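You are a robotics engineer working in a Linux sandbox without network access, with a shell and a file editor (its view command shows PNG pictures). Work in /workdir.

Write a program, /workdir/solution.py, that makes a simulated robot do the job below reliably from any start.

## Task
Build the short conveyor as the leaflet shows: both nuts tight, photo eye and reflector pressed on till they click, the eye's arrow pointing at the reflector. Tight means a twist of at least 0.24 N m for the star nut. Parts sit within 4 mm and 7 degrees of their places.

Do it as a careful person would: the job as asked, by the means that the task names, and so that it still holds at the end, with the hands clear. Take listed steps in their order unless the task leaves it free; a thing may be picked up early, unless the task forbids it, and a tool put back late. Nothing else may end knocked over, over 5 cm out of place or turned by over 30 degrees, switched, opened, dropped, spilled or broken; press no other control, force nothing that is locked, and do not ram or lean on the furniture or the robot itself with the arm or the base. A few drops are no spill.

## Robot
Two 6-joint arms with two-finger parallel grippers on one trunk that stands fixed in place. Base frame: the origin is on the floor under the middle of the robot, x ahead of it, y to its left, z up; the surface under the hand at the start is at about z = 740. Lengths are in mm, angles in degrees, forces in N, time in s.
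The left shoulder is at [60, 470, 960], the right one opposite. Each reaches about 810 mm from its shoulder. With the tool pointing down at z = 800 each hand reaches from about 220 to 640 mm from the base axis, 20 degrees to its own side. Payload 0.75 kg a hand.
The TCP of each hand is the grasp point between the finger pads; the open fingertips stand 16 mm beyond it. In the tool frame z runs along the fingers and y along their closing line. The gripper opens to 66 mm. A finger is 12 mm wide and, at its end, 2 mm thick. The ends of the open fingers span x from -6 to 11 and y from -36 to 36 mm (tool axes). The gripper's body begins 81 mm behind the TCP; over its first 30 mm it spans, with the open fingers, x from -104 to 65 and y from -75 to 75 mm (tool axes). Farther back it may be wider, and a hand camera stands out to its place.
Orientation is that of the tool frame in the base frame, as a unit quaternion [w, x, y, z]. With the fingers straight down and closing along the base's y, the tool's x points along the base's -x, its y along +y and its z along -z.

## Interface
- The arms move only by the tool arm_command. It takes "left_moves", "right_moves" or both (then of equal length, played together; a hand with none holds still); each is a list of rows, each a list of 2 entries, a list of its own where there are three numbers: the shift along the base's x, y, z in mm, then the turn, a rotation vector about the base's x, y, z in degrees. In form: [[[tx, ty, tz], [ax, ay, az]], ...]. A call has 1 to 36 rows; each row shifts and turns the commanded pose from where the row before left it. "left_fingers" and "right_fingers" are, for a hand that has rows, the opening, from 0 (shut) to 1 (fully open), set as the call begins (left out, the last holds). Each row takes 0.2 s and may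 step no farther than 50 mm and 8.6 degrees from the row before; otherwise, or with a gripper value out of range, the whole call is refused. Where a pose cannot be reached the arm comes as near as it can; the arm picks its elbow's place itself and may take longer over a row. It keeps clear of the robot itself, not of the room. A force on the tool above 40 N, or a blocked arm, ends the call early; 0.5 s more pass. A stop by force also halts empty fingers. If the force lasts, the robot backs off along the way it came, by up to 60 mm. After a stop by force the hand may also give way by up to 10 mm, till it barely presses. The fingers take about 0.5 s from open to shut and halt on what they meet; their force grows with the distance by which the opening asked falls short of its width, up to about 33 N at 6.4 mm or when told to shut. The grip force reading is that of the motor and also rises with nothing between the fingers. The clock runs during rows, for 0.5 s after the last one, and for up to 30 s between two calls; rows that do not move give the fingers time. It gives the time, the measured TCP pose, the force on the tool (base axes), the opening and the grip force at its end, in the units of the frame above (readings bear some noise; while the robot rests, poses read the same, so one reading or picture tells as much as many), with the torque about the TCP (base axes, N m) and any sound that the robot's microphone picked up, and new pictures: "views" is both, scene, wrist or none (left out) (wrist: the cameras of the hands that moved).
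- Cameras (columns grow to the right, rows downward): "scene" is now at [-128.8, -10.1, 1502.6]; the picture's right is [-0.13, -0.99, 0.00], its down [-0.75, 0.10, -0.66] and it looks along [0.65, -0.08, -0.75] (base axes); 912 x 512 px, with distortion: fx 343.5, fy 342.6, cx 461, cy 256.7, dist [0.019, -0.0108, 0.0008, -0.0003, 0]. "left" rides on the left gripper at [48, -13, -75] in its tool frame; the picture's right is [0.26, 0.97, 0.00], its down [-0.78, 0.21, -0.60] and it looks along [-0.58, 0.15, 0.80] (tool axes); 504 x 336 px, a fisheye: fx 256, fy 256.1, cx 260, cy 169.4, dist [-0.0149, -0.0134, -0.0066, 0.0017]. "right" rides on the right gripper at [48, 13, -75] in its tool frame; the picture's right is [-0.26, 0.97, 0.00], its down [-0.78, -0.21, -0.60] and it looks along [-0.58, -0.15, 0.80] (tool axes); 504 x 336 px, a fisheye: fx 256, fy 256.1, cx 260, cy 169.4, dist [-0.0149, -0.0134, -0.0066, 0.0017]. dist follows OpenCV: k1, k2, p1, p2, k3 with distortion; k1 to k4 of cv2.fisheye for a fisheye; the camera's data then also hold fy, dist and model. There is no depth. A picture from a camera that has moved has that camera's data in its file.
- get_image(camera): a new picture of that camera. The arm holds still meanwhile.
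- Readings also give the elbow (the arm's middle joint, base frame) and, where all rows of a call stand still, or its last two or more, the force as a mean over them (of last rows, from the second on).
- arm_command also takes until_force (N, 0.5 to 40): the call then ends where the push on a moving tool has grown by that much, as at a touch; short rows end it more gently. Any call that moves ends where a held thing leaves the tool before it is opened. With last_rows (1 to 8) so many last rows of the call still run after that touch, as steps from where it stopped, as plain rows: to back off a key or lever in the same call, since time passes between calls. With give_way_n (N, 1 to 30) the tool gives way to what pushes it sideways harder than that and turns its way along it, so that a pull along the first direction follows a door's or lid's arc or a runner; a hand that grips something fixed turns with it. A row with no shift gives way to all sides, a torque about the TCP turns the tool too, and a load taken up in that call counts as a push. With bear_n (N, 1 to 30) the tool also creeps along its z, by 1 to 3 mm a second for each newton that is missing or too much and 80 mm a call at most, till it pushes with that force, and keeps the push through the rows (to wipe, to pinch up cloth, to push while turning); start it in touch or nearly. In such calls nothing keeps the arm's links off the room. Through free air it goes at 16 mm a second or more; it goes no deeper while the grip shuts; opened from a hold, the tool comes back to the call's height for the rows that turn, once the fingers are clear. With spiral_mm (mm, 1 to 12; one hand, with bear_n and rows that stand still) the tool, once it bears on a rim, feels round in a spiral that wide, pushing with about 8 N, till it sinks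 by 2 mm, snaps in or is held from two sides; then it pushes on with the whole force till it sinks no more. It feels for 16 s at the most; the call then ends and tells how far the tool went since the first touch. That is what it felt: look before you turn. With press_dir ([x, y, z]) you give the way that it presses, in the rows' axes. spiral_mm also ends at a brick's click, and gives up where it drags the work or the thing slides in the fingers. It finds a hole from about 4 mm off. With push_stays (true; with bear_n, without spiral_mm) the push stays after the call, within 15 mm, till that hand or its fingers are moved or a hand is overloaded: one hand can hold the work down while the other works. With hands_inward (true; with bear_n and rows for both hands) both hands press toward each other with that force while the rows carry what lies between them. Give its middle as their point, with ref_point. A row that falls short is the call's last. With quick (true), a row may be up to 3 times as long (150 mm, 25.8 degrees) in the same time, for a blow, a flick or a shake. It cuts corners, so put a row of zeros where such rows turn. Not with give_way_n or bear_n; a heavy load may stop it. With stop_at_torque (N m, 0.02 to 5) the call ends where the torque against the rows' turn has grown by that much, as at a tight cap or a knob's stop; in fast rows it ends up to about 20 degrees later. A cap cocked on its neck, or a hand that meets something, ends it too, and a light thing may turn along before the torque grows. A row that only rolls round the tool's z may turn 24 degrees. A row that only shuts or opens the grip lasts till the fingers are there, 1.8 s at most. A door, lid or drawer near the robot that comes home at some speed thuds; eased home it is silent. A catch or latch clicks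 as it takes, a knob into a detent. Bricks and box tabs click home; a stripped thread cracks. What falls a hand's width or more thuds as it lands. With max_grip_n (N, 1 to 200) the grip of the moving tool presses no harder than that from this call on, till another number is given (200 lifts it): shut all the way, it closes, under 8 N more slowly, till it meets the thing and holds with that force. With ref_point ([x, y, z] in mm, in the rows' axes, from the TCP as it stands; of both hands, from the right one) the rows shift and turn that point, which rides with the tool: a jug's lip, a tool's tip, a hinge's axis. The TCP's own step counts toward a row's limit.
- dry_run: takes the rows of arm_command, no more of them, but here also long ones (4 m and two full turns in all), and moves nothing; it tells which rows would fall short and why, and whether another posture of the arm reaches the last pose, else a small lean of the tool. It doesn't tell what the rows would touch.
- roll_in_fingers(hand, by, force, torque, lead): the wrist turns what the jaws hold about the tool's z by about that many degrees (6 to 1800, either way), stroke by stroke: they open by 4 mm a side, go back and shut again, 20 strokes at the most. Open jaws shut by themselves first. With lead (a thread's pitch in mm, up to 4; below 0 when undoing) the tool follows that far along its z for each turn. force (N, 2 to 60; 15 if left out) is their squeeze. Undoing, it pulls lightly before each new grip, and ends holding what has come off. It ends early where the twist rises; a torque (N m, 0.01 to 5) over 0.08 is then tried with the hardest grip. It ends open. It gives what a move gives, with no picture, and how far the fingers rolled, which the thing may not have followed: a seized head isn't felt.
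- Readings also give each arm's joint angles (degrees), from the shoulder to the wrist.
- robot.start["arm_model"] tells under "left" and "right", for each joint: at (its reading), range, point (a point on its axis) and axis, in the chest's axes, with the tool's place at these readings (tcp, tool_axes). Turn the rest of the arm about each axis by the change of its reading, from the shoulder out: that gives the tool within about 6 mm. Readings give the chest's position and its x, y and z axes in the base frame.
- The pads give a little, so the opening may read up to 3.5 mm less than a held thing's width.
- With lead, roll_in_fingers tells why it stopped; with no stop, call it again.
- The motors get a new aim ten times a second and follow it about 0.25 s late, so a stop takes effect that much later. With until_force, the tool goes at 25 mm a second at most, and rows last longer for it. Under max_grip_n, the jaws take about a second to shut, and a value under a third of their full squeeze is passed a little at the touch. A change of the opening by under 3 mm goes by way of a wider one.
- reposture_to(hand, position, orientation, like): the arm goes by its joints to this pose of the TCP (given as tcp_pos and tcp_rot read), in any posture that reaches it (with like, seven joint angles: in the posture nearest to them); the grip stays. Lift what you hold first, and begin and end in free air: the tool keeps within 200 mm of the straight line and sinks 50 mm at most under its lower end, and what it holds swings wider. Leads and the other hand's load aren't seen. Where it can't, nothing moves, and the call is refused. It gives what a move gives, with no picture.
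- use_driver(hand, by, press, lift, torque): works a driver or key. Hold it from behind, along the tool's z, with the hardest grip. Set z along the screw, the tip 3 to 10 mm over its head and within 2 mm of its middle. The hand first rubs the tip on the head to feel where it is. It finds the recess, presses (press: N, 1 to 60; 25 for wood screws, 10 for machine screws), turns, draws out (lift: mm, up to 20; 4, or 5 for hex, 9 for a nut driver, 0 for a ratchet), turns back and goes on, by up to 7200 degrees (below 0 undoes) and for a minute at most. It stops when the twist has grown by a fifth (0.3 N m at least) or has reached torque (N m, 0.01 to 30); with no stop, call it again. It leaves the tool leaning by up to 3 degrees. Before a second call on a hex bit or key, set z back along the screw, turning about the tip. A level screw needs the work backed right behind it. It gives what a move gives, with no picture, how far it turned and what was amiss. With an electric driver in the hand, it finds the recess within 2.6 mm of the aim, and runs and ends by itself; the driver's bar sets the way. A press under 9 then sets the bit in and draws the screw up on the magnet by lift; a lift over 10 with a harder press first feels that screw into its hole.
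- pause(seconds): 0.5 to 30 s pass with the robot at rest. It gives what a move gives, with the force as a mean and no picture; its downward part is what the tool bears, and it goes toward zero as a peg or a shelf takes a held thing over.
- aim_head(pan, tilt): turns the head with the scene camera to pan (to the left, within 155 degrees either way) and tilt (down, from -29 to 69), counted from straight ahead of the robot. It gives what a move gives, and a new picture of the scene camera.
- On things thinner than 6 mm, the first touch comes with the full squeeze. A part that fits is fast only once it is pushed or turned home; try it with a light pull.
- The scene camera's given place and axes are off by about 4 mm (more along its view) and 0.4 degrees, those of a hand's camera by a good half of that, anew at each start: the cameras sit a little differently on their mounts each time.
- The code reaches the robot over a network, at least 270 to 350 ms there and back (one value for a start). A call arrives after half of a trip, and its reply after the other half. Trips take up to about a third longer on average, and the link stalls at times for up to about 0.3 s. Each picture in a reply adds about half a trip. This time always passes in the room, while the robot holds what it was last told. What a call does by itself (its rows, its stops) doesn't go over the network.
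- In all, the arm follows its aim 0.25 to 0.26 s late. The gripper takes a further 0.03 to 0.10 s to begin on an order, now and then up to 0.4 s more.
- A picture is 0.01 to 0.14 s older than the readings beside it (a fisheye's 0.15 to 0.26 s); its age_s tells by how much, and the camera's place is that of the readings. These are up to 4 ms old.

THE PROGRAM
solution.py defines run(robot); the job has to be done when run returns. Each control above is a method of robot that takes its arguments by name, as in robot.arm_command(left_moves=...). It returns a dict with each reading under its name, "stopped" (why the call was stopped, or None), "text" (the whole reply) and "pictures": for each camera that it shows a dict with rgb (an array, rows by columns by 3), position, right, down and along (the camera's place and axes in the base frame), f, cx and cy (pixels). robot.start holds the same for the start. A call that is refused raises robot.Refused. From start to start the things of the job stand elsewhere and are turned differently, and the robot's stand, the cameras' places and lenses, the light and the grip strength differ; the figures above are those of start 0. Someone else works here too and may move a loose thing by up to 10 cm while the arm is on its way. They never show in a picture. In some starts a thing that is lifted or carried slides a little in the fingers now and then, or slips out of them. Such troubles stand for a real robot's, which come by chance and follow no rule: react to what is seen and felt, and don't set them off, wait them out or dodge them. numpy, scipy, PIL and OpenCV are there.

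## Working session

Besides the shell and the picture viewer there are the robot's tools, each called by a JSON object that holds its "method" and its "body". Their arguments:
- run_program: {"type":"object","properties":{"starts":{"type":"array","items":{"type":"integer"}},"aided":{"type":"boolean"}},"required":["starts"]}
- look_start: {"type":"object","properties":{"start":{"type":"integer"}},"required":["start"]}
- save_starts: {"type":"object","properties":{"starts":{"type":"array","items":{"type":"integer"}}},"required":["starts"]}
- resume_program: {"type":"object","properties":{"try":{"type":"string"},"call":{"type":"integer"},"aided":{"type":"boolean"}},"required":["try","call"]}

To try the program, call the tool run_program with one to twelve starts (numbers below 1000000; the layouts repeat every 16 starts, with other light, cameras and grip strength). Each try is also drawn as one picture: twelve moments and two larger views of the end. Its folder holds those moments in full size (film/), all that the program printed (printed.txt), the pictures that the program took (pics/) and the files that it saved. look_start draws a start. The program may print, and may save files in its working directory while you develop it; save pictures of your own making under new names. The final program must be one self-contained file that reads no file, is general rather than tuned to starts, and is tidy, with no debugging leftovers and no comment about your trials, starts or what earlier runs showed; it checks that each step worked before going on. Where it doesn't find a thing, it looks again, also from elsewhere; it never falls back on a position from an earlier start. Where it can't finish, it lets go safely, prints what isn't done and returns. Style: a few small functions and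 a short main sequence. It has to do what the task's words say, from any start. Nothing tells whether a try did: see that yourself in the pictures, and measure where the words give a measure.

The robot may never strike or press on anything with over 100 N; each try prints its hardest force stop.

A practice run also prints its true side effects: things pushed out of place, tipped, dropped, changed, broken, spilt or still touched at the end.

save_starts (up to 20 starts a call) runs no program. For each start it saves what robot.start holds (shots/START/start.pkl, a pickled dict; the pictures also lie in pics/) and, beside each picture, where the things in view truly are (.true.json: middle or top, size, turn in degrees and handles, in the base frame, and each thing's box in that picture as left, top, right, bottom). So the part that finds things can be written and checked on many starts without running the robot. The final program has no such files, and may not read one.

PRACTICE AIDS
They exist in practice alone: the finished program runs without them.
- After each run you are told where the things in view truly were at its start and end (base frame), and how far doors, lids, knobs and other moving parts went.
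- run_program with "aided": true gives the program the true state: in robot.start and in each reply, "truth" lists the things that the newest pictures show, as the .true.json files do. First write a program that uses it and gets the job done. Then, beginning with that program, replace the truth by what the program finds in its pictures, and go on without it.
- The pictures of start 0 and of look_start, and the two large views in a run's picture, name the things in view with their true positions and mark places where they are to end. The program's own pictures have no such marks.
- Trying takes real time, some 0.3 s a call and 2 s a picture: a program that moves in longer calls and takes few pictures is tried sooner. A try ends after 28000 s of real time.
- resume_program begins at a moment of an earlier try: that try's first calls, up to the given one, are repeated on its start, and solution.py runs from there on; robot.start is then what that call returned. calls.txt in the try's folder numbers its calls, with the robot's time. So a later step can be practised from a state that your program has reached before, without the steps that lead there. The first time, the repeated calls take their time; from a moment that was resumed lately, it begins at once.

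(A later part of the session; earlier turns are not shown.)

View /tmp/a.png

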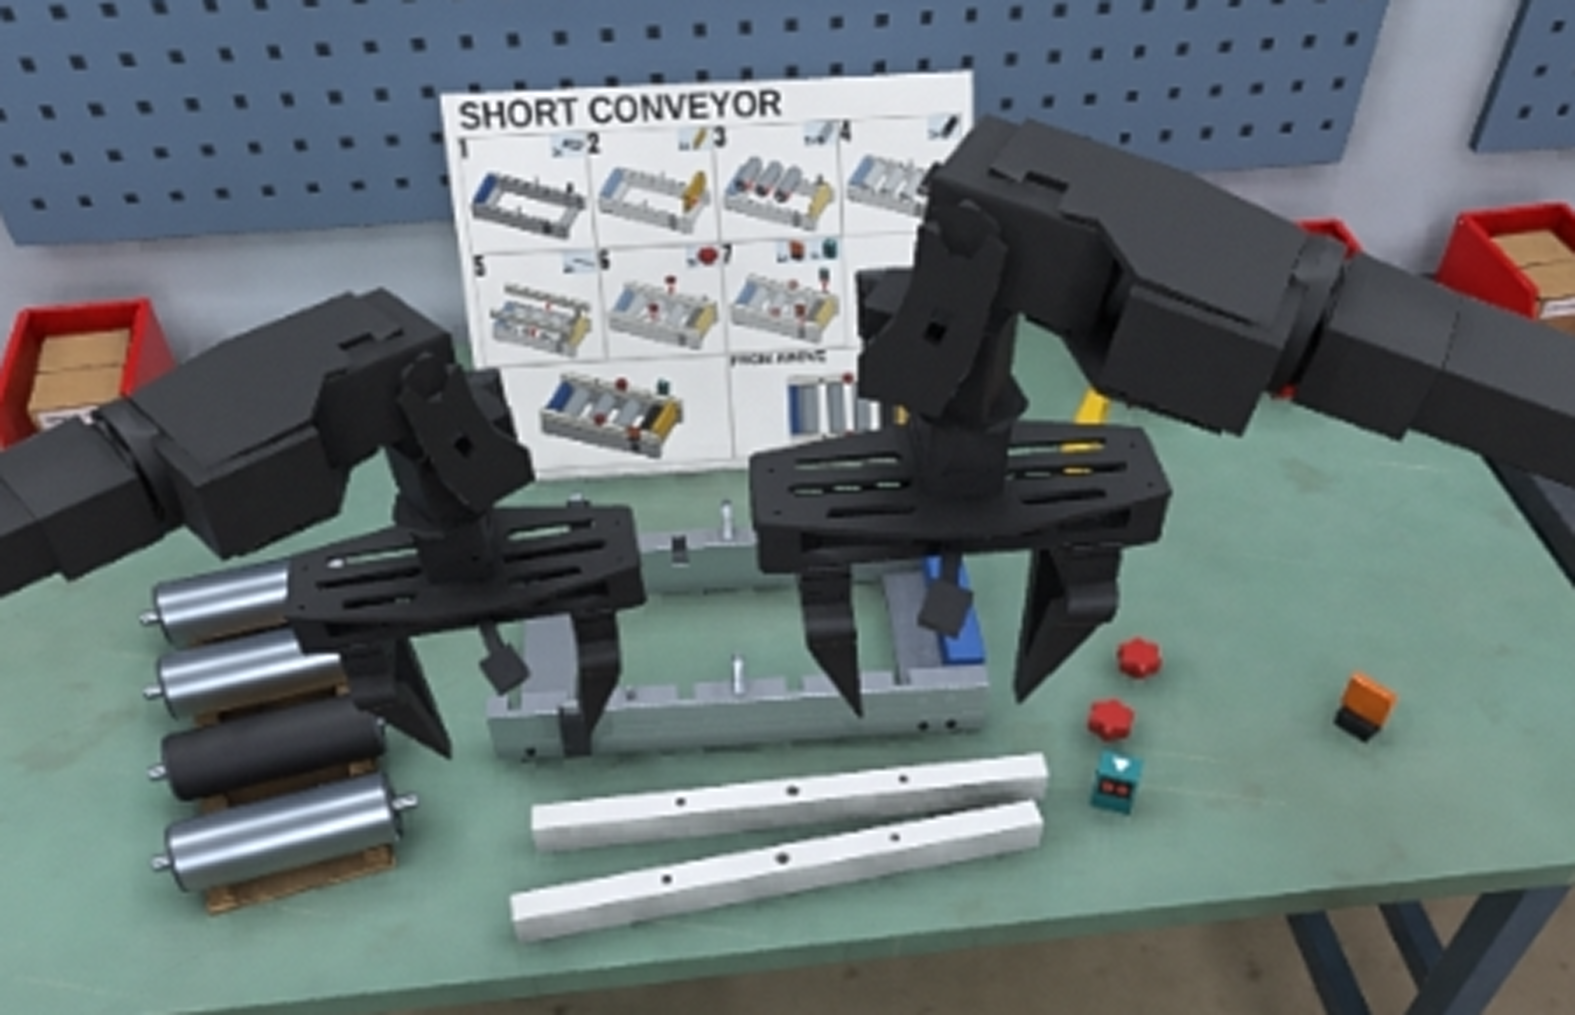

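View /tmp/b.png

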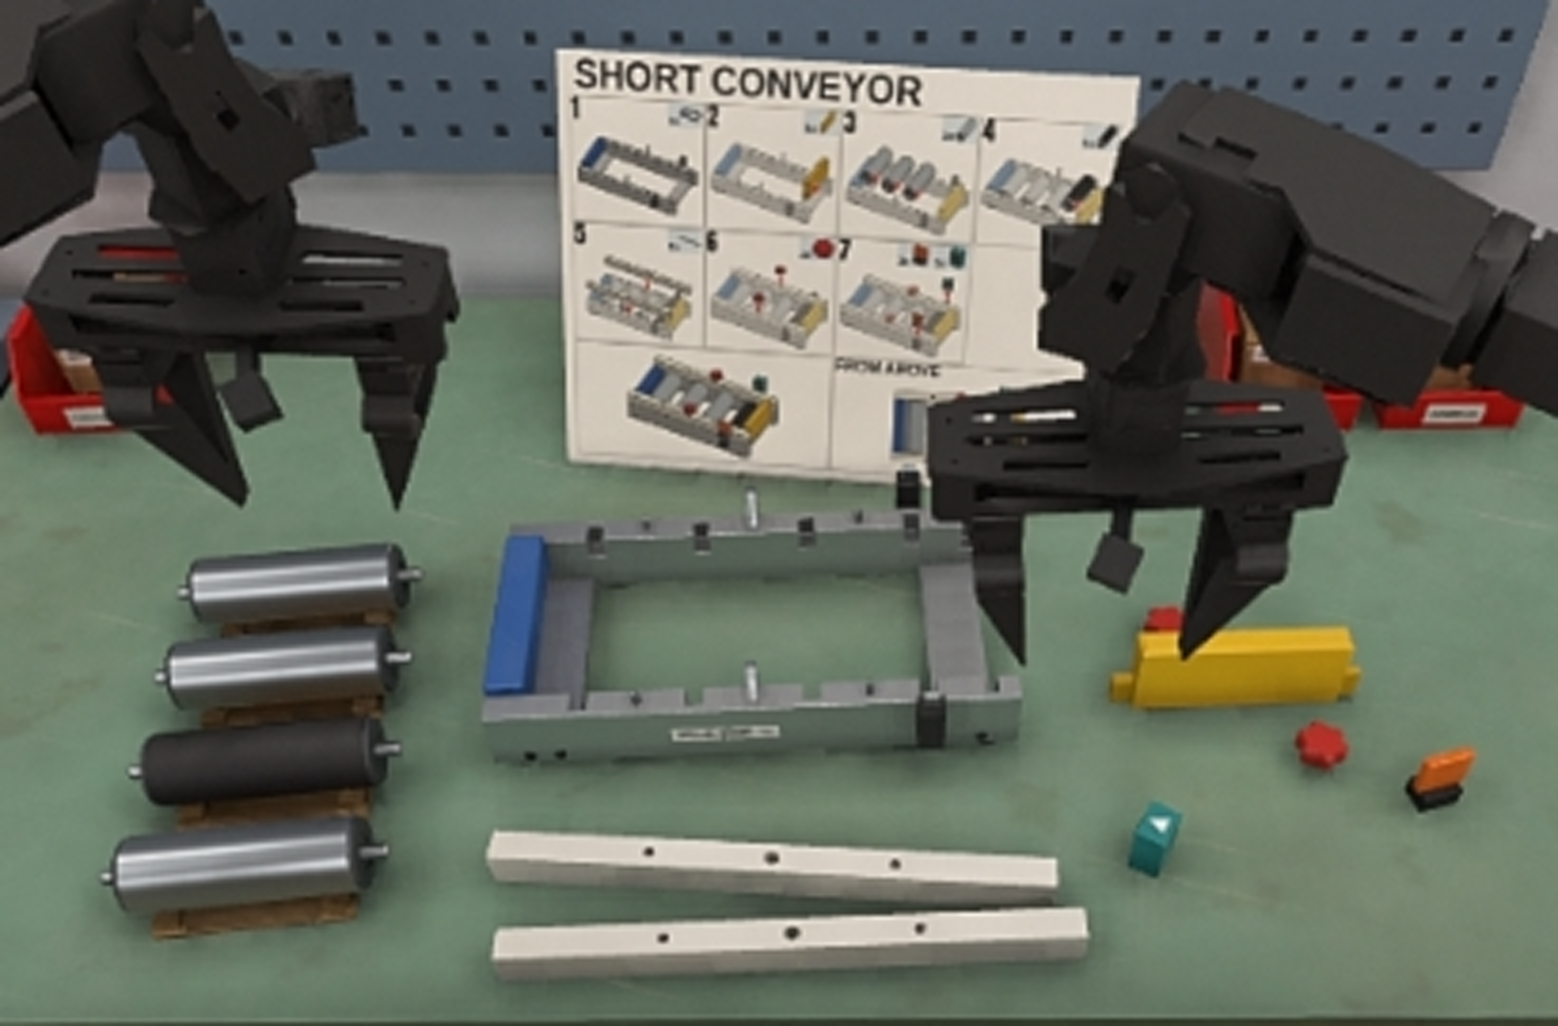

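```bash
mkdir -p /workdir/dev; cd /workdir; cat > dev/base.py <<'EOF'
import numpy as np, cv2, pickle, os, sys, time
from scipy.spatial.transform import Rotation as Rot
np.set_printoptions(precision=2, suppress=True, linewidth=170)
def qmat(q): return Rot.from_quat([q[1],q[2],q[3],q[0]]).as_matrix()
def rz(a): return Rot.from_euler('z',a,degrees=True).as_matrix()
def ry(a): return Rot.from_euler('y',a,degrees=True).as_matrix()
def rx(a): return Rot.from_euler('x',a,degrees=True).as_matrix()
DOWN=np.diag([-1.,1,-1])
def rv(R): return Rot.from_matrix(R).as_rotvec(degrees=True)
def mr(v): return Rot.from_rotvec(v,degrees=True).as_matrix()
class Dev:
    def __init__(s,robot):
        s.r=robot; s.last=robot.start; s.log=[]
        s.cmd={h:s.pose(h) for h in('left','right')}
    def pose(s,h): return np.array(s.last[h+'_tcp_pos']),qmat(s.last[h+'_tcp_rot'])
    def rec(s,tag,out):
        s.last=out; s.log.append((tag,out,{h:(v[0].copy(),v[1].copy()) for h,v in s.cmd.items()})); return out
    def go(s,h,p,R,tag='go',step=30,ang=6,settle=0,**kw):
        p0,R0=s.cmd[h]; d=np.array(p,float)-p0; v=rv(R@R0.T)
        n=int(max(1,np.ceil(np.linalg.norm(d)/step),np.ceil(np.linalg.norm(v)/ang)))
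        rows=[[list(d/n),list(v/n)]]*n+[[[0,0,0],[0,0,0]]]*settle
        f=kw.pop('fingers',None)
        if f is not None: kw[h+'_fingers']=f
        while rows:
            k2=dict(kw)
            if len(rows)>36: k2.pop('views',None)
            out=s.r.arm_command(**{h+'_moves':rows[:36]},**k2); rows=rows[36:]
        s.cmd[h]=(np.array(p,float),R)
        s.rec(tag,out); s.show(h,tag); return out
    def show(s,h,tag=''):
        o=s.last; pm,Rm=s.pose(h); p,R=s.cmd[h]
        print(f"{tag} {h} t={o['time_s']} pos{pm} d{pm-p} drot{rv(Rm@R.T)} F{o[h+'_wrist_force']} M{o[h+'_moment']} w={o[h+'_gripper_width']} g={o[h+'_grip_force']} J{o[h+'_joint angles']} stop={o['stopped']}")
    def save(s,name='log.pkl'): pickle.dump(s.log,open(name,'wb'))
EOF
cat > solution.py <<'EOF'
import sys, os
print(os.getcwd(), os.listdir('.'))
sys.path.insert(0,'/workdir/dev')
from base import *
def run(robot):
    d=Dev(robot)
    print(robot.start.keys()); print(robot.start.get('truth'))
    print([a for a in dir(robot) if not a.startswith('_')])
    d.go('left',[300,450,1050],DOWN)
    print(d.last['text'])
    d.go('right',[300,-450,1050],DOWN)
    d.rec('scene',robot.get_image(camera='scene')); print(d.last['text'])
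    d.rec('scene',robot.aim_head(pan=-5,tilt=42)); print(d.last['text'])
    # leaflet
    d.go('right',[560,-110,960],ry(-35)@DOWN,views='both',settle=2)
    print(d.last['text'])
    d.go('right',[640,-60,930],ry(-35)@DOWN,views='wrist',settle=2)
    d.go('right',[640,-180,930],ry(-35)@DOWN,views='wrist',settle=2)
    d.go('right',[640,-60,880],ry(-35)@DOWN,views='wrist',settle=2)
    d.go('right',[640,-180,880],ry(-35)@DOWN,views='wrist',settle=2)
    d.go('right',[480,-80,950],DOWN,views='wrist',settle=2)
    d.go('right',[480,-80,950],ry(25)@DOWN,views='wrist',settle=2)
    d.go('right',[430,-80,870],DOWN,views='wrist',settle=2)
    d.go('right',[430,-190,870],DOWN,views='wrist',settle=2)
    d.go('right',[610,-190,870],DOWN,views='wrist',settle=2)
    d.go('right',[610,-80,870],DOWN,views='both',settle=2)
    d.save()
EOF
```

```text
(no output)
```

{"method": "run_program", "body": {"starts": [0], "aided": true}}

```text
start 0: the program ran to its end; ended at 35 s after 15 calls; force stops 0; side effects: none; picture: runs/003_start0/film.png
truly, at the start (base frame, mm): conveyor frame middle [544.0, -78.0, 782.0], turned -88.0 degrees; plain roller middle [366.0, 273.0, 769.0], turned -3.0 degrees; plain roller middle [526.0, 264.0, 769.0], turned -3.0 degrees; plain roller middle [606.0, 259.0, 769.0], turned -3.0 degrees; brake roller middle [446.0, 268.0, 769.0], turned -3.0 degrees; end stop middle [562.0, -453.0, 770.0], turned 79.0 degrees; guide bar middle [297.0, -46.0, 753.0], turned -89.0 degrees; guide bar middle [349.0, -111.0, 753.0], turned 90.0 degrees; star nut middle [473.0, -308.0, 750.0], turned -145.0 degrees; star nut middle [553.0, -305.0, 750.0], turned -129.0 degrees; photo eye middle [307.0, -379.0, 759.0], turned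 30.0 degrees; reflector middle [318.0, -445.0, 762.0], turned 81.0 degrees; roller cradle middle [486.0, 266.0, 746.0], turned -93.0 degrees
truly, at the end (base frame, mm): conveyor frame middle [544.0, -78.0, 782.0], turned -88.0 degrees; plain roller middle [366.0, 273.0, 769.0], turned -3.0 degrees; plain roller middle [526.0, 264.0, 769.0], turned -3.0 degrees; plain roller middle [606.0, 259.0, 769.0], turned -3.0 degrees; brake roller middle [446.0, 268.0, 769.0], turned -3.0 degrees; end stop middle [562.0, -453.0, 770.0], turned 79.0 degrees; guide bar middle [297.0, -46.0, 753.0], turned -89.0 degrees; guide bar middle [349.0, -111.0, 753.0], turned 90.0 degrees; star nut middle [473.0, -308.0, 750.0], turned -145.0 degrees; star nut middle [553.0, -305.0, 750.0], turned -129.0 degrees; photo eye middle [307.0, -379.0, 759.0], turned 30.0 degrees; reflector middle [318.0, -445.0, 762.0], turned 81.0 degrees; leaflet middle [826.0, -162.0, 873.0], turned -97.0 degrees; roller cradle middle [486.0, 266.0, 746.0], turned -93.0 degrees
.2, 1262.1]
right_tcp_pos: [559.6, -111.3, 955.2]
right_tcp_rot: [0.3, -0.003, 0.954, 0.0]
right_wrist_force: [-16.6, -17.5, -2.6]
right_mean force: [-14.91, -14.95, -3.07]
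right_moment: [0.23, -0.02, 0.11]
right_gripper_width: 65.7
right_grip_force: 0.1
right_joint angles: [42.9, 37.3, 0.0, 61.0, -27.2, 57.7, 52.3]
right_elbow: [224.7, -314.4, 1163.6]
right joints allow a turn about the tool's z of: [120.0, -220.0]
chest position: [0.1, -0.0, 959.9]
chest axes: [[1.0, 0.0, 0.0], [0.0, 1.0, 0.0], [0.0, 0.0, 1.0]]
head pan, tilt: [-5.1, 41.9]
go right t=14.1 pos[612.4 -75.4 936.4] d[-27.6 -15.4   6.4] drot[-0.14 -0.17  0.44] F[-13.4, -10.5, 0.9] M[0.07, -0.22, 0.04] w=65.7 g=0.0 J[42.0, 62.7, 0.0, 16.7, -23.4, 74.2, 42.5] stop=None
go right t=16.5 pos[ 611.1 -195.5  915.1] d[-28.9 -15.5 -14.9] drot[-0.94  1.65  0.31] F[20.4, 13.9, -1.6] M[-0.28, 0.15, -0.14] w=65.7 g=0.0 J[32.1, 37.9, 0.0, 67.3, -23.7, 48.5, 43.1] stop=None
go right t=18.9 pos[612.2 -77.2 885.5] d[-27.8 -17.2   5.5] drot[-0.21 -0.02  0.29] F[-24.3, -23.4, -1.9] M[0.11, -0.25, 0.14] w=65.7 g=0.1 J[41.9, 59.3, 0.0, 33.1, -25.5, 62.6, 48.3] stop=None
go right t=21.1 pos[ 608.2 -196.   866.9] d[-31.8 -16.  -13.1] drot[-0.72  1.65  0.37] F[20.4, 13.0, -4.2] M[-0.1, 0.25, -0.17] w=65.7 g=0.1 J[32.2, 40.7, 0.0, 71.8, -26.7, 41.8, 47.7] stop=None
go right t=23.9 pos[453.8 -96.4 959.6] d[-26.2 -16.4   9.6] drot[ 0.   -0.23  0.23] F[-20.3, -20.0, -6.5] M[0.13, -0.27, 0.04] w=65.7 g=0.1 J[43.5, 41.2, 0.0, 46.3, -0.1, 92.3, 43.3] stop=None
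go right t=25.7 pos[452.3 -94.6 961.8] d[-27.7 -14.6  11.8] drot[  0.42 -13.07  -0.21] F[1.3, 1.7, 2.7] M[0.14, -0.27, -0.07] w=65.7 g=0.0 J[40.7, 58.1, 0.0, 14.6, 9.1, 115.9, 44.2] stop=None
go right t=28.2 pos[399.7 -99.6 865.2] d[-30.3 -19.6  -4.8] drot[ -0.92 -10.78   0.11] F[13.3, 14.7, -3.0] M[-0.21, 0.16, -0.1] w=65.7 g=0.0 J[51.0, 31.4, 0.0, 83.1, -10.3, 59.8, 55.6] stop=None
go right t=30.4 pos[ 401.1 -206.2  869.4] d[-28.9 -16.2  -0.6] drot[ -0.57 -11.36   0.11] F[11.9, 12.1, -2.5] M[-0.25, 0.15, -0.04] w=65.7 g=0.2 J[41.3, 18.0, 0.0, 104.6, -10.3, 49.7, 47.3] stop=None
go right t=33.0 pos[ 580.1 -205.   876.9] d[-29.9 -15.    6.9] drot[  0.46 -12.06   0.  ] F[-22.6, -11.7, -1.4] M[0.08, -0.26, 0.0] w=65.7 g=0.0 J[28.9, 44.4, 0.0, 57.3, -5.8, 67.7, 30.5] stop=None
go right t=34.9 pos[ 579.2 -113.8  882.6] d[-30.8 -33.8  12.6] drot[  0.8  -12.52   0.11] F[-11.8, -8.5, 0.8] M[0.21, -0.22, 0.1] w=65.7 g=0.0 J[36.6, 63.8, 0.0, 18.9, -6.7, 86.9, 36.3] stop=None
```

```bash
cd /workdir; ls runs/003_start0 runs/003_start0/*/; cat runs/003_start0/printed.txt | cut -c1-400 | head -120; cat runs/003_start0/calls.txt | cut -c1-300
```

```text
runs/003_start0:
calls.txt
film
film.png
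log.pkl
pics
printed.txt
solution.py

runs/003_start0/film/:
00_0s.png
01_6s.png
02_6s.png
03_6s.png
04_8s.png
05_12s.png
06_19s.png
07_26s.png
08_33s.png
09_33s.png
10_35s.png
11_35s.png

runs/003_start0/pics/:
000_left.json
000_left.png
000_right.json
000_right.png
000_scene.json
000_scene.png
004_scene.json
004_scene.png
005_scene.json
005_scene.png
006_right.json
006_right.png
006_scene.json
006_scene.png
007_right.json
007_right.png
008_right.json
008_right.png
009_right.json
009_right.png
011_right.json
011_right.png
012_right.json
012_right.png
013_right.json
013_right.png
015_right.json
015_right.png
016_right.json
016_right.png
017_right.json
017_right.png
019_right.json
019_right.png
019_scene.json
019_scene.png
/workdir/runs/003_start0 ['.link', 'solution.py', 'printed.txt', 'pics']
dict_keys(['stopped', 'text', 'time_s', 'left_tcp_pos', 'left_tcp_rot', 'left_wrist_force', 'left_moment', 'left_gripper_width', 'left_grip_force', 'left_joint angles', 'left_elbow', 'right_tcp_pos', 'right_tcp_rot', 'right_wrist_force', 'right_moment', 'right_gripper_width', 'right_grip_force', 'right_joint angles', 'right_elbow', 'chest position', 'chest axes', 'head pan, tilt', 'truth', 'pictur
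[{'name': 'conveyor frame', 'centre': [544.0, -78.0, 782.0], 'size': [350.0, 232.0, 84.0], 'yaw': -88.0, 'tilt': 0, 'foot_top_z': [740.0, 824.0]}, {'name': 'plain roller', 'centre': [366.0, 273.0, 769.0], 'size': [48.0, 48.0, 170.0], 'yaw': -3.0, 'tilt': 90, 'foot_top_z': [745.0, 793.0]}, {'name': 'plain roller', 'centre': [526.0, 264.0, 769.0], 'size': [48.0, 48.0, 170.0], 'yaw': -3.0, 'tilt': 90
['Refused', 'start']
go left t=3.4 pos[ 303.1  449.9 1053. ] d[ 3.1 -0.1  3. ] drot[-0.57  0.34 -0.11] F[11.7, -1.8, 4.0] M[0.02, -0.35, 0.08] w=66.0 g=0.0 J[4.2, -21.6, 0.0, 113.2, 0.6, 88.7, 4.1] stop=None
time_s: 3.4
left_tcp_pos: [303.1, 449.9, 1053.0]
left_tcp_rot: [-0.003, 0.001, 1.0, -0.005]
left_wrist_force: [11.7, -1.8, 4.0]
left_moment: [0.02, -0.35, 0.08]
left_gripper_width: 66.0
left_grip_force: 0.0
left_joint angles: [4.2, -21.6, 0.0, 113.2, 0.6, 88.7, 4.1]
left_elbow: [7.5, 474.5, 1263.4]
right_tcp_pos: [365.2, -203.5, 1021.9]
right_tcp_rot: [-0.004, -0.002, 1.0, -0.003]
right_wrist_force: [4.5, 3.7, 3.5]
right_moment: [-0.11, 0.26, 0.01]
right_gripper_width: 65.7
right_grip_force: 0.1
right_joint angles: [41.1, 9.5, 0.0, 85.2, 0.1, 85.9, 40.8]
right_elbow: [140.3, -398.2, 1247.8]
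left joints allow a turn about the tool's z of: [170.0, -170.0]
chest position: [0.1, -0.0, 959.9]
chest axes: [[1.0, 0.0, 0.0], [0.0, 1.0, 0.0], [0.0, 0.0, 1.0]]
head pan, tilt: [-7.3, 49.0]
go right t=6.0 pos[ 303.7 -450.1 1053.5] d[ 3.7 -0.1  3.5] drot[ 0.69 -0.11 -0.11] F[11.6, 1.7, 4.8] M[-0.08, -0.26, -0.05] w=65.7 g=0.0 J[4.1, -21.8, 0.0, 113.2, 0.7, 88.4, 4.1] stop=None
taken
time_s: 7.9
left_tcp_pos: [301.5, 450.8, 1052.7]
left_tcp_rot: [-0.004, 0.0, 1.0, -0.005]
left_wrist_force: [9.8, -1.4, 2.2]
left_moment: [0.11, -0.28, 0.03]
left_gripper_width: 66.0
left_grip_force: 0.1
left_joint angles: [4.0, -21.8, 0.0, 113.4, 0.7, 88.8, 4.0]
left_elbow: [6.7, 472.8, 1258.9]
right_tcp_pos: [302.6, -451.1, 1053.3]
right_tcp_rot: [0.0, 0.002, 1.0, 0.007]
right_wrist_force: [10.7, 2.4, 3.2]
right_moment: [-0.11, -0.26, -0.03]
right_gripper_width: 65.7
right_grip_force: 0.0
right_joint angles: [3.8, -21.9, 0.0, 113.3, 0.8, 88.5, 4.0]
right_elbow: [4.1, -473.6, 1260.4]
chest position: [0.1, -0.0, 959.9]
chest axes: [[1.0, 0.0, 0.0], [0.0, 1.0, 0.0], [0.0, 0.0, 1.0]]
head pan, tilt: [-5.1, 41.9]
go right t=12.3 pos[ 559.6 -111.3  955.2] d[-0.4 -1.3 -4.8] drot[-0.1   0.09  0.33] F[-16.6, -17.5, -2.6] M[0.23, -0.02, 0.11] w=65.7 g=0.1 J[42.9, 37.3, 0.0, 61.0, -27.2, 57.7, 52.3] stop=None
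time_s: 12.3
left_tcp_pos: [301.0, 450.9, 1052.4]
left_tcp_rot: [-0.004, 0.0, 1.0, -0.005]
left_wrist_force: [7.4, -0.8, 1.8]
left_mean force: [7.69, -1.45, 1.03]
left_moment: [0.05, -0.24, 0.05]
left_gripper_width: 66.0
left_grip_force: 0.1
left_joint angles: [4.0, -21.9, 0.0, 113.5, 0.7, 88.9, 4.0]
left_elbow: [2.4, 473.2, 1262.1]
right_tcp_pos: [559.6, -111.3, 955.2]
right_tcp_rot: [0.3, -0.003, 0.954, 0.0]
right_wrist_force: [-16.6, -17.5, -2.6]
right_mean force: [-14.91, -14.95, -3.07]
right_moment: [0.23, -0.02, 0.11]
right_gripper_width: 65.7
right_grip_force: 0.1
right_joint angles: [42.9, 37.3, 0.0, 61.0, -27.2, 57.7, 52.3]
right_elbow: [224.7, -314.4, 1163.6]
right joints allow a turn about the tool's z of: [120.0, -220.0]
chest position: [0.1, -0.0, 959.9]
chest axes: [[1.0, 0.0, 0.0], [0.0, 1.0, 0.0], [0.0, 0.0, 1.0]]
head pan, tilt: [-5.1, 41.9]
go right t=14.1 pos[612.4 -75.4 936.4] d[-27.6 -15.4   6.4] drot[-0.14 -0.17  0.44] F[-13.4, -10.5, 0.9] M[0.07, -0.22, 0.04] w=65.7 g=0.0 J[42.0, 62.7, 0.0, 16.7, -23.4, 74.2, 42.5] stop=None
go right t=16.5 pos[ 611.1 -195.5  915.1] d[-28.9 -15.5 -14.9] drot[-0.94  1.65  0.31] F[20.4, 13.9, -1.6] M[-0.28, 0.15, -0.14] w=65.7 g=0.0 J[32.1, 37.9, 0.0, 67.3, -23.7, 48.5, 43.1] stop=None
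go right t=18.9 pos[612.2 -77.2 885.5] d[-27.8 -17.2   5.5] drot[-0.21 -0.02  0.29] F[-24.3, -23.4, -1.9] M[0.11, -0.25, 0.14] w=65.7 g=0.1 J[41.9, 59.3, 0.0, 33.1, -25.5, 62.6, 48.3] stop=None
go right t=21.1 pos[ 608.2 -196.   866.9] d[-31.8 -16.  -13.1] drot[-0.72  1.65  0.37] F[20.4, 13.0, -4.2] M[-0.1, 0.25, -0.17] w=65.7 g=0.1 J[32.2, 40.7, 0.0, 71.8, -26.7, 41.8, 47.7] stop=None
go right t=23.9 pos[453.8 -96.4 959.6] d[-26.2 -16.4   9.6] drot[ 0.   -0.23  0.23] F[-20.3, -20.0, -6.5] M[0.13, -0.27, 0.04] w=65.7 g=0.1 J[43.5, 41.2, 0.0, 46.3, -0.1, 92.3, 43.3] stop=None
go right t=25.7 pos[452.3 -94.6 961.8] d[-27.7 -14.6  11.8] drot[  0.42 -13.07  -0.21] F[1.3, 1.7, 2.7] M[0.14, -0.27, -0.07] w=65.7 g=0.0 J[40.7, 58.1, 0.0, 14.6, 9.1, 115.9, 44.2] stop=None
go right t=28.2 pos[399.7 -99.6 865.2] d[-30.3 -19.6  -4.8] drot[ -0.92 -10.78   0.11] F[13.3, 14.7, -3.0] M[-0.21, 0.16, -0.1] w=65.7 g=0.0 J[51.0, 31.4, 0.0, 83.1, -10.3, 59.8, 55.6] stop=None
go right t=30.4 pos[ 401.1 -206.2  869.4] d[-28.9 -16.2  -0.6] drot[ -0.57 -11.36   0.11] F[11.9, 12.1, -2.5] M[-0.25, 0.15, -0.04] w=65.7 g=0.2 J[41.3, 18.0, 0.0, 104.6, -10.3, 49.7, 47.3] stop=None
go right t=33.0 pos[ 580.1 -205.   876.9] d[-29.9 -15.    6.9] drot[  0.46 -12.06   0.  ] F[-22.6, -11.7, -1.4] M[0.08, -0.26, 0.0] w=65.7 g=0.0 J[28.9, 44.4, 0.0, 57.3, -5.8, 67.7, 30.5] stop=None
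go right t=34.9 pos[ 579.2 -113.8  882.6] d[-30.8 -33.8  12.6] drot[  0.8  -12.52   0.11] F[-11.8, -8.5, 0.8] M[0.21, -0.22, 0.1] w=65.7 g=0.0 J[36.6, 63.8, 0.0, 18.9, -6.7, 86.9, 36.3] stop=None
1 3.4 s arm_command
2 6.0 s arm_command
3 6.3 s get_image
4 7.9 s aim_head
5 12.3 s arm_command
6 14.1 s arm_command
7 16.5 s arm_command
8 18.9 s arm_command
9 21.1 s arm_command
10 23.9 s arm_command
11 25.7 s arm_command
12 28.2 s arm_command
13 30.4 s arm_command
14 33.0 s arm_command
15 34.9 s arm_command
```

View /workdir/runs/003_start0/film.png

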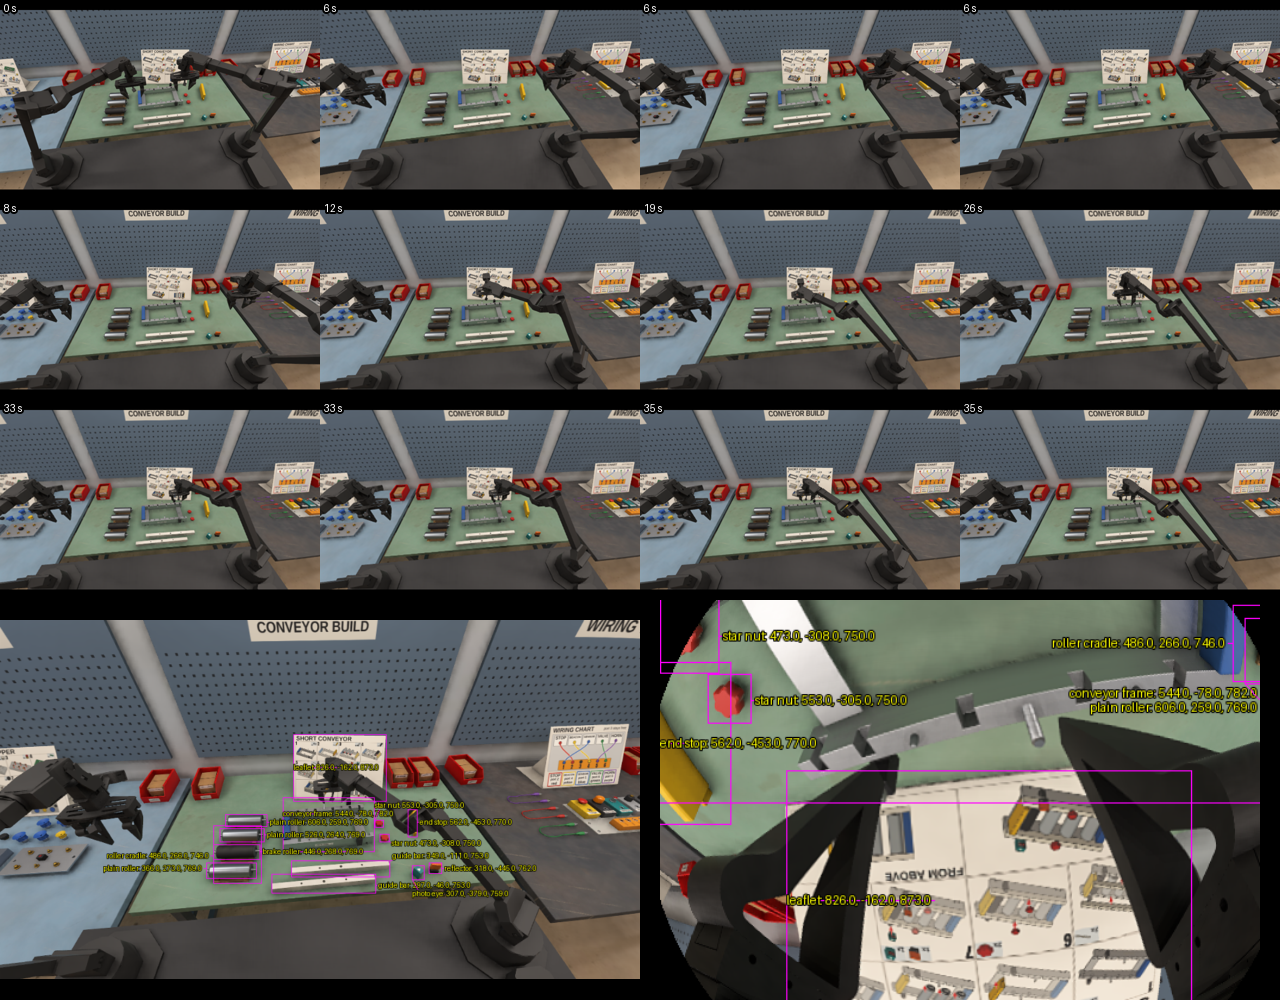

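```bash
cd /workdir; cat > dev/mont.py <<'EOF'
import cv2,sys,numpy as np
def mont(files,out,cols=2,scale=1.6,rot=True):
    ims=[]
    for f in files:
        im=cv2.imread(f) if isinstance(f,str) else f
        if rot and im.shape[1]==504: im=im[::-1,::-1]
        im=cv2.resize(im,None,fx=scale,fy=scale,interpolation=cv2.INTER_CUBIC)
        if isinstance(f,str): cv2.putText(im,f.split('/')[-1][:-4],(5,20),0,0.6,(0,255,255),2)
        ims.append(im)
    H=max(i.shape[0] for i in ims);W=max(i.shape[1] for i in ims)
    ims=[np.pad(i,((0,H-i.shape[0]),(0,W-i.shape[1]),(0,0))) for i in ims]
    while len(ims)%cols: ims.append(np.zeros_like(ims[0]))
    cv2.imwrite(out,np.vstack([np.hstack(ims[i:i+cols]) for i in range(0,len(ims),cols)]))
if __name__=='__main__':
    mont(sys.argv[4:],sys.argv[1],int(sys.argv[2]),float(sys.argv[3]))
EOF
P=runs/003_start0/pics; python3 dev/mont.py /tmp/a.png 2 1.9 $P/007_right.png $P/008_right.png $P/009_right.png $P/011_right.png; python3 dev/mont.py /tmp/b.png 2 1.8 $P/012_right.png $P/013_right.png $P/015_right.png $P/016_right.png $P/017_right.png $P/019_right.png
```

```text
(no output)
```

View /tmp/a.png

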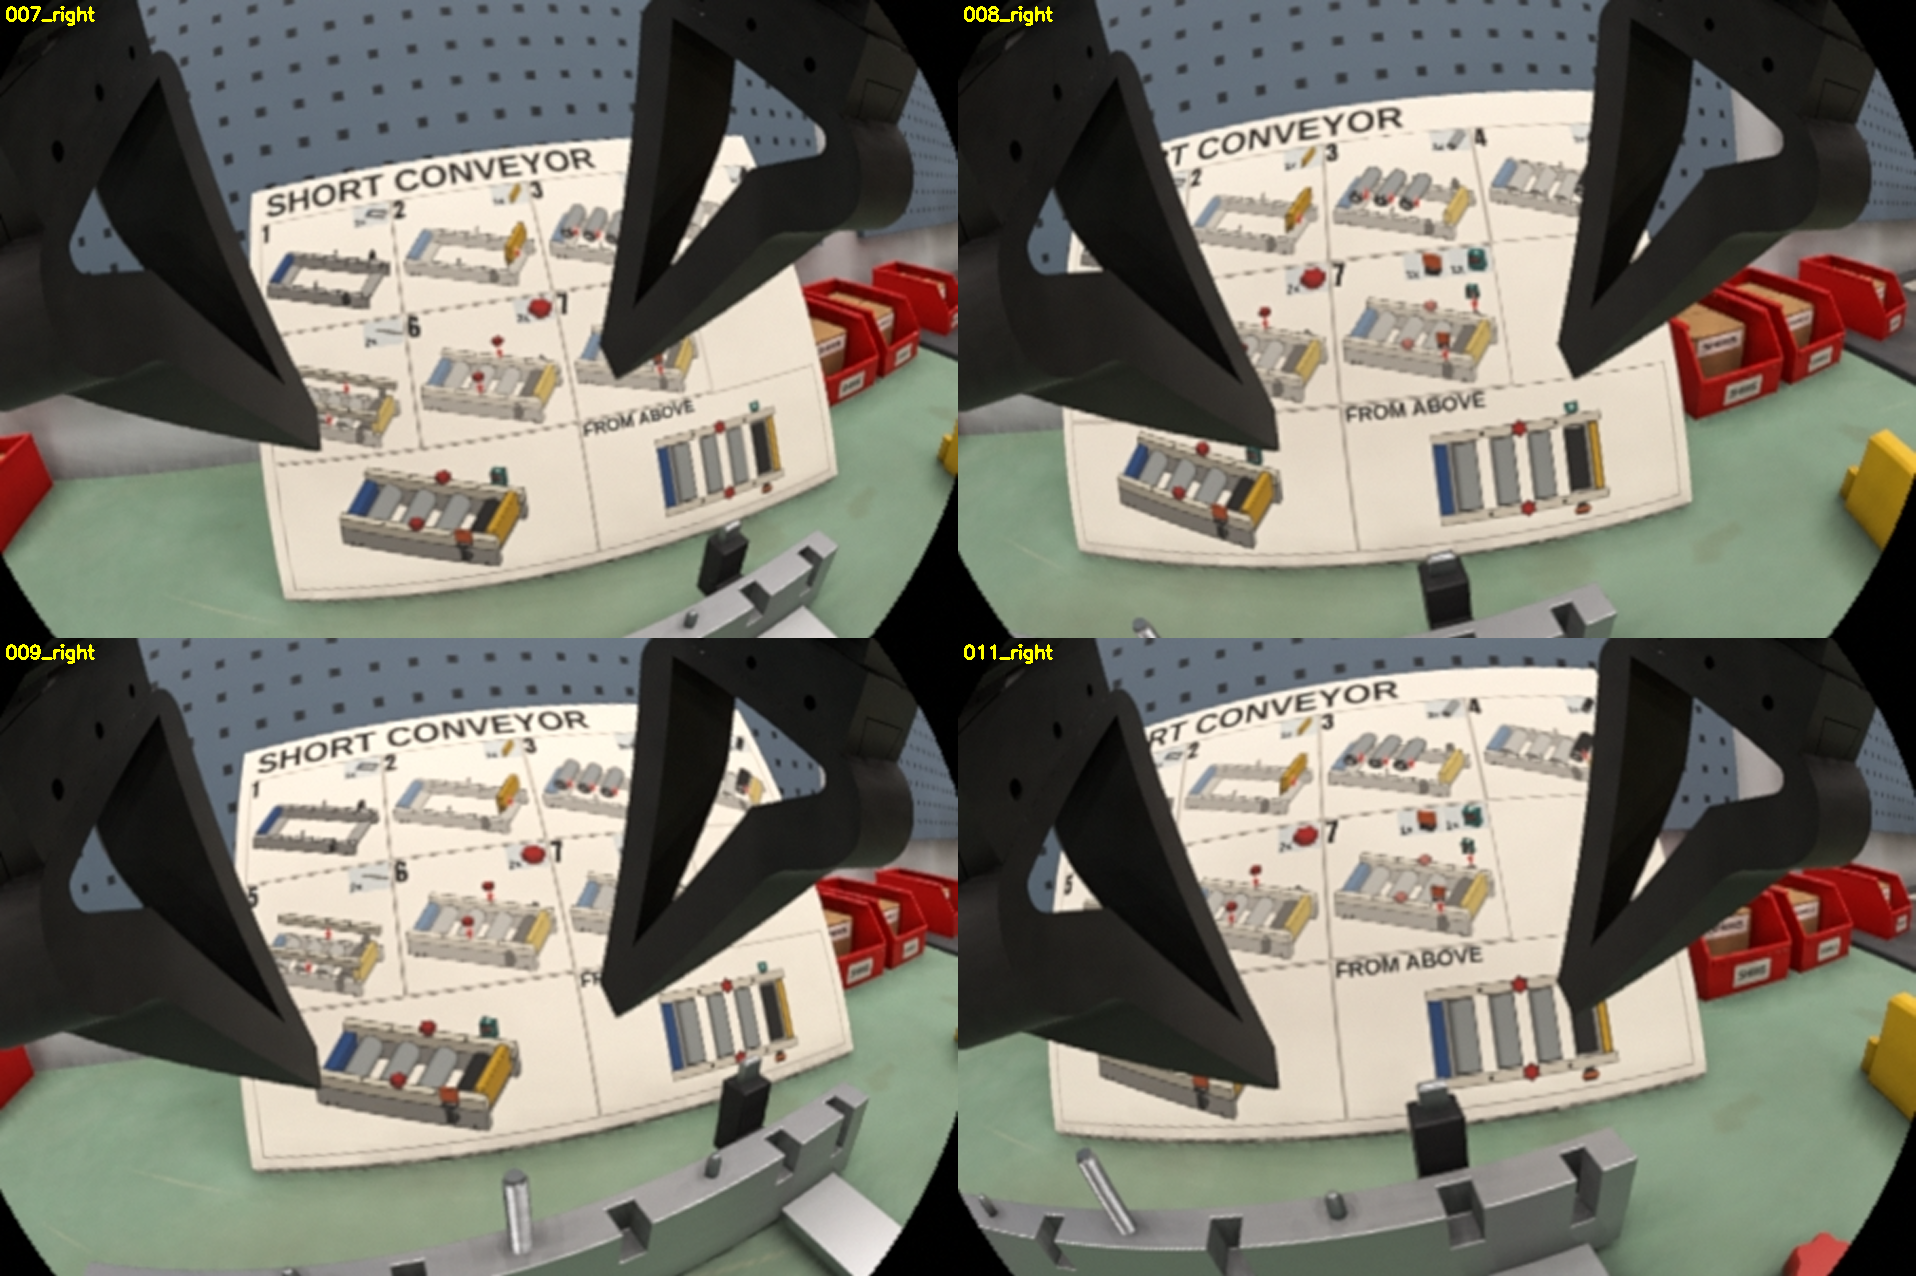

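View /tmp/b.png

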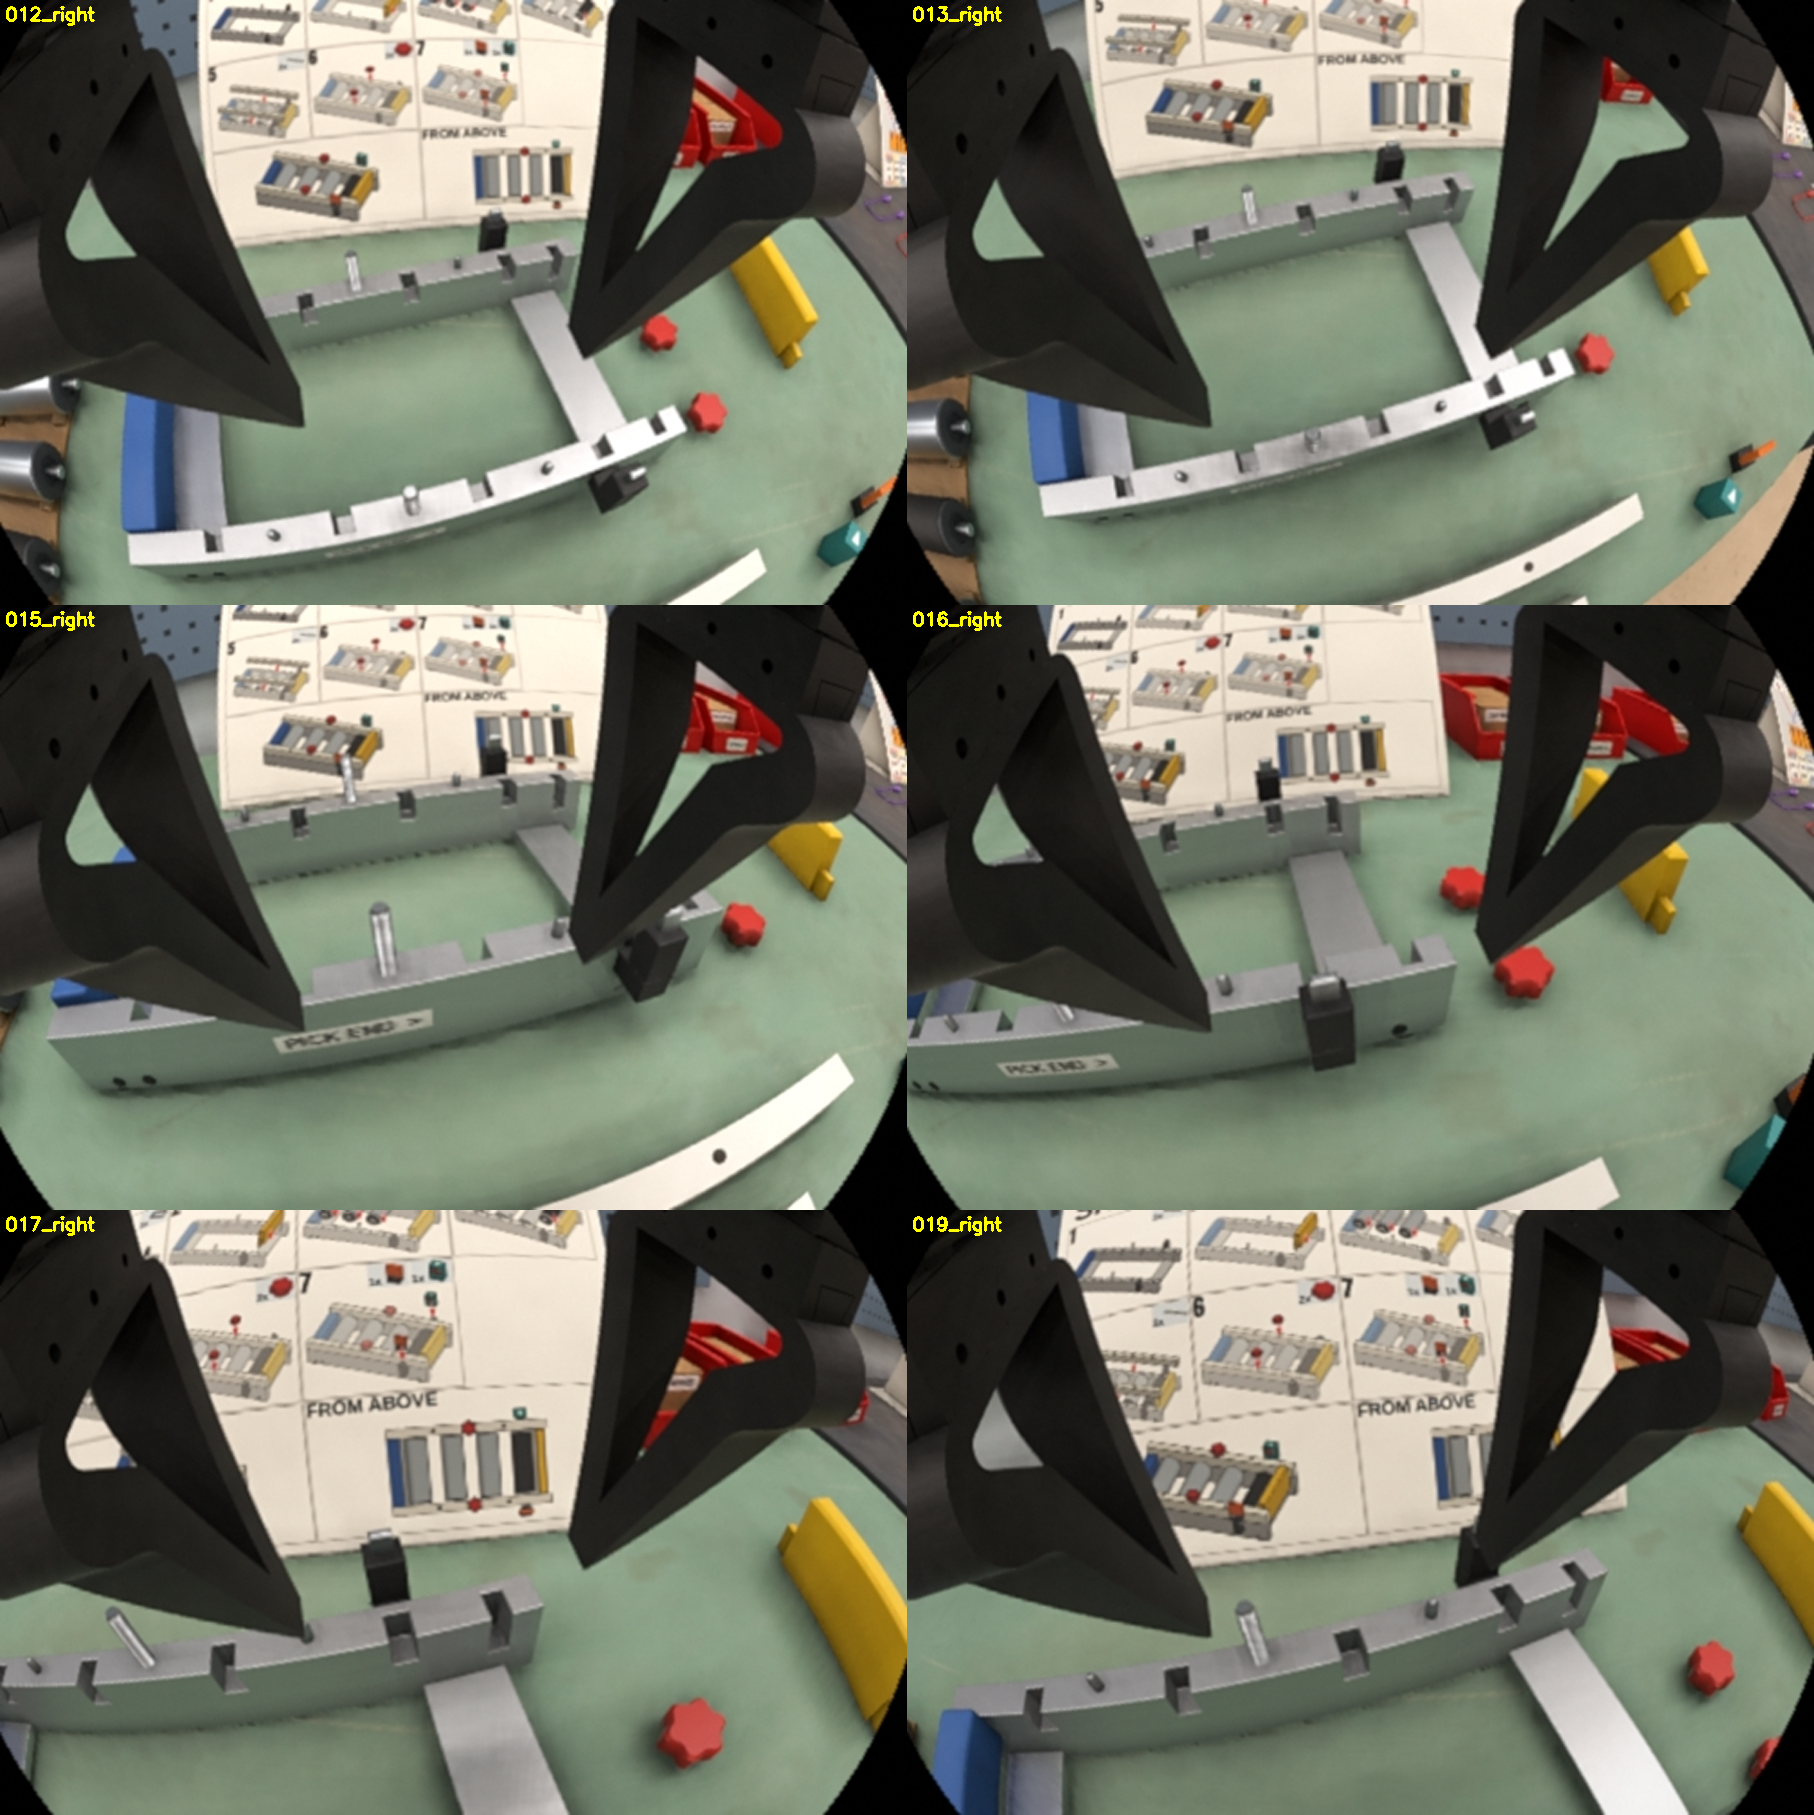

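```bash
cd /workdir; pip list 2>/dev/null | head -40; which gcc g++ cc; cat > solution.py <<'EOF'
import sys, os
sys.path.insert(0,'/workdir/dev')
from base import *
def run(robot):
    d=Dev(robot)
    t0=time.time()
    d.go('left',[300,450,1050],DOWN)
    R=rz(-88)@DOWN
    d.go('right',[400,-250,950],R,settle=2)
    # small steps
    p=np.array([400,-250,950.])
    for k in range(4):
        print(robot.pause(seconds=1)['right_tcp_pos'])
    for dv in ([1,0,0],[0,1,0],[0,0,1]):
        for s in (2,2,2,2,2,2,-2,-2,-2,-2,-2,-2):
            p=p+np.array(dv)*s
            d.go('right',p,R,tag=f'{dv}{s}')
    print('real',time.time()-t0)
    d.go('right',[466,-140,880],R,settle=2,views='wrist')
    d.go('right',[466,-140,830],R,settle=2,views='wrist')
    d.go('right',[466,-140,785],R,settle=2,views='both',step=10)
    d.go('right',[466,-140,785],R,settle=5,views='both',fingers=0)
    for x in (456,446,436,426,416):
        d.go('right',[x,-140,785],R,settle=2,step=3,views='scene')
        print([t for t in d.last['truth'] if 'frame' in t['name']])
    for z in (795,805,815,825):
        d.go('right',[420,-140,z],R,settle=2,step=3,views='scene')
        print([t for t in d.last['truth'] if 'frame' in t['name']])
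    d.go('right',[420,-140,785],R,settle=2,step=3)
    d.go('right',[420,-140,785],R,settle=4,fingers=1)
    d.go('right',[420,-140,900],R,settle=2,views='both')
    print('real',time.time()-t0)
    d.save()
EOF
```

```text
which: no gcc in (/usr/local/sbin:/usr/local/bin:/usr/sbin:/usr/bin:/sbin:/bin)
which: no g++ in (/usr/local/sbin:/usr/local/bin:/usr/sbin:/usr/bin:/sbin:/bin)
which: no cc in (/usr/local/sbin:/usr/local/bin:/usr/sbin:/usr/bin:/sbin:/bin)
```

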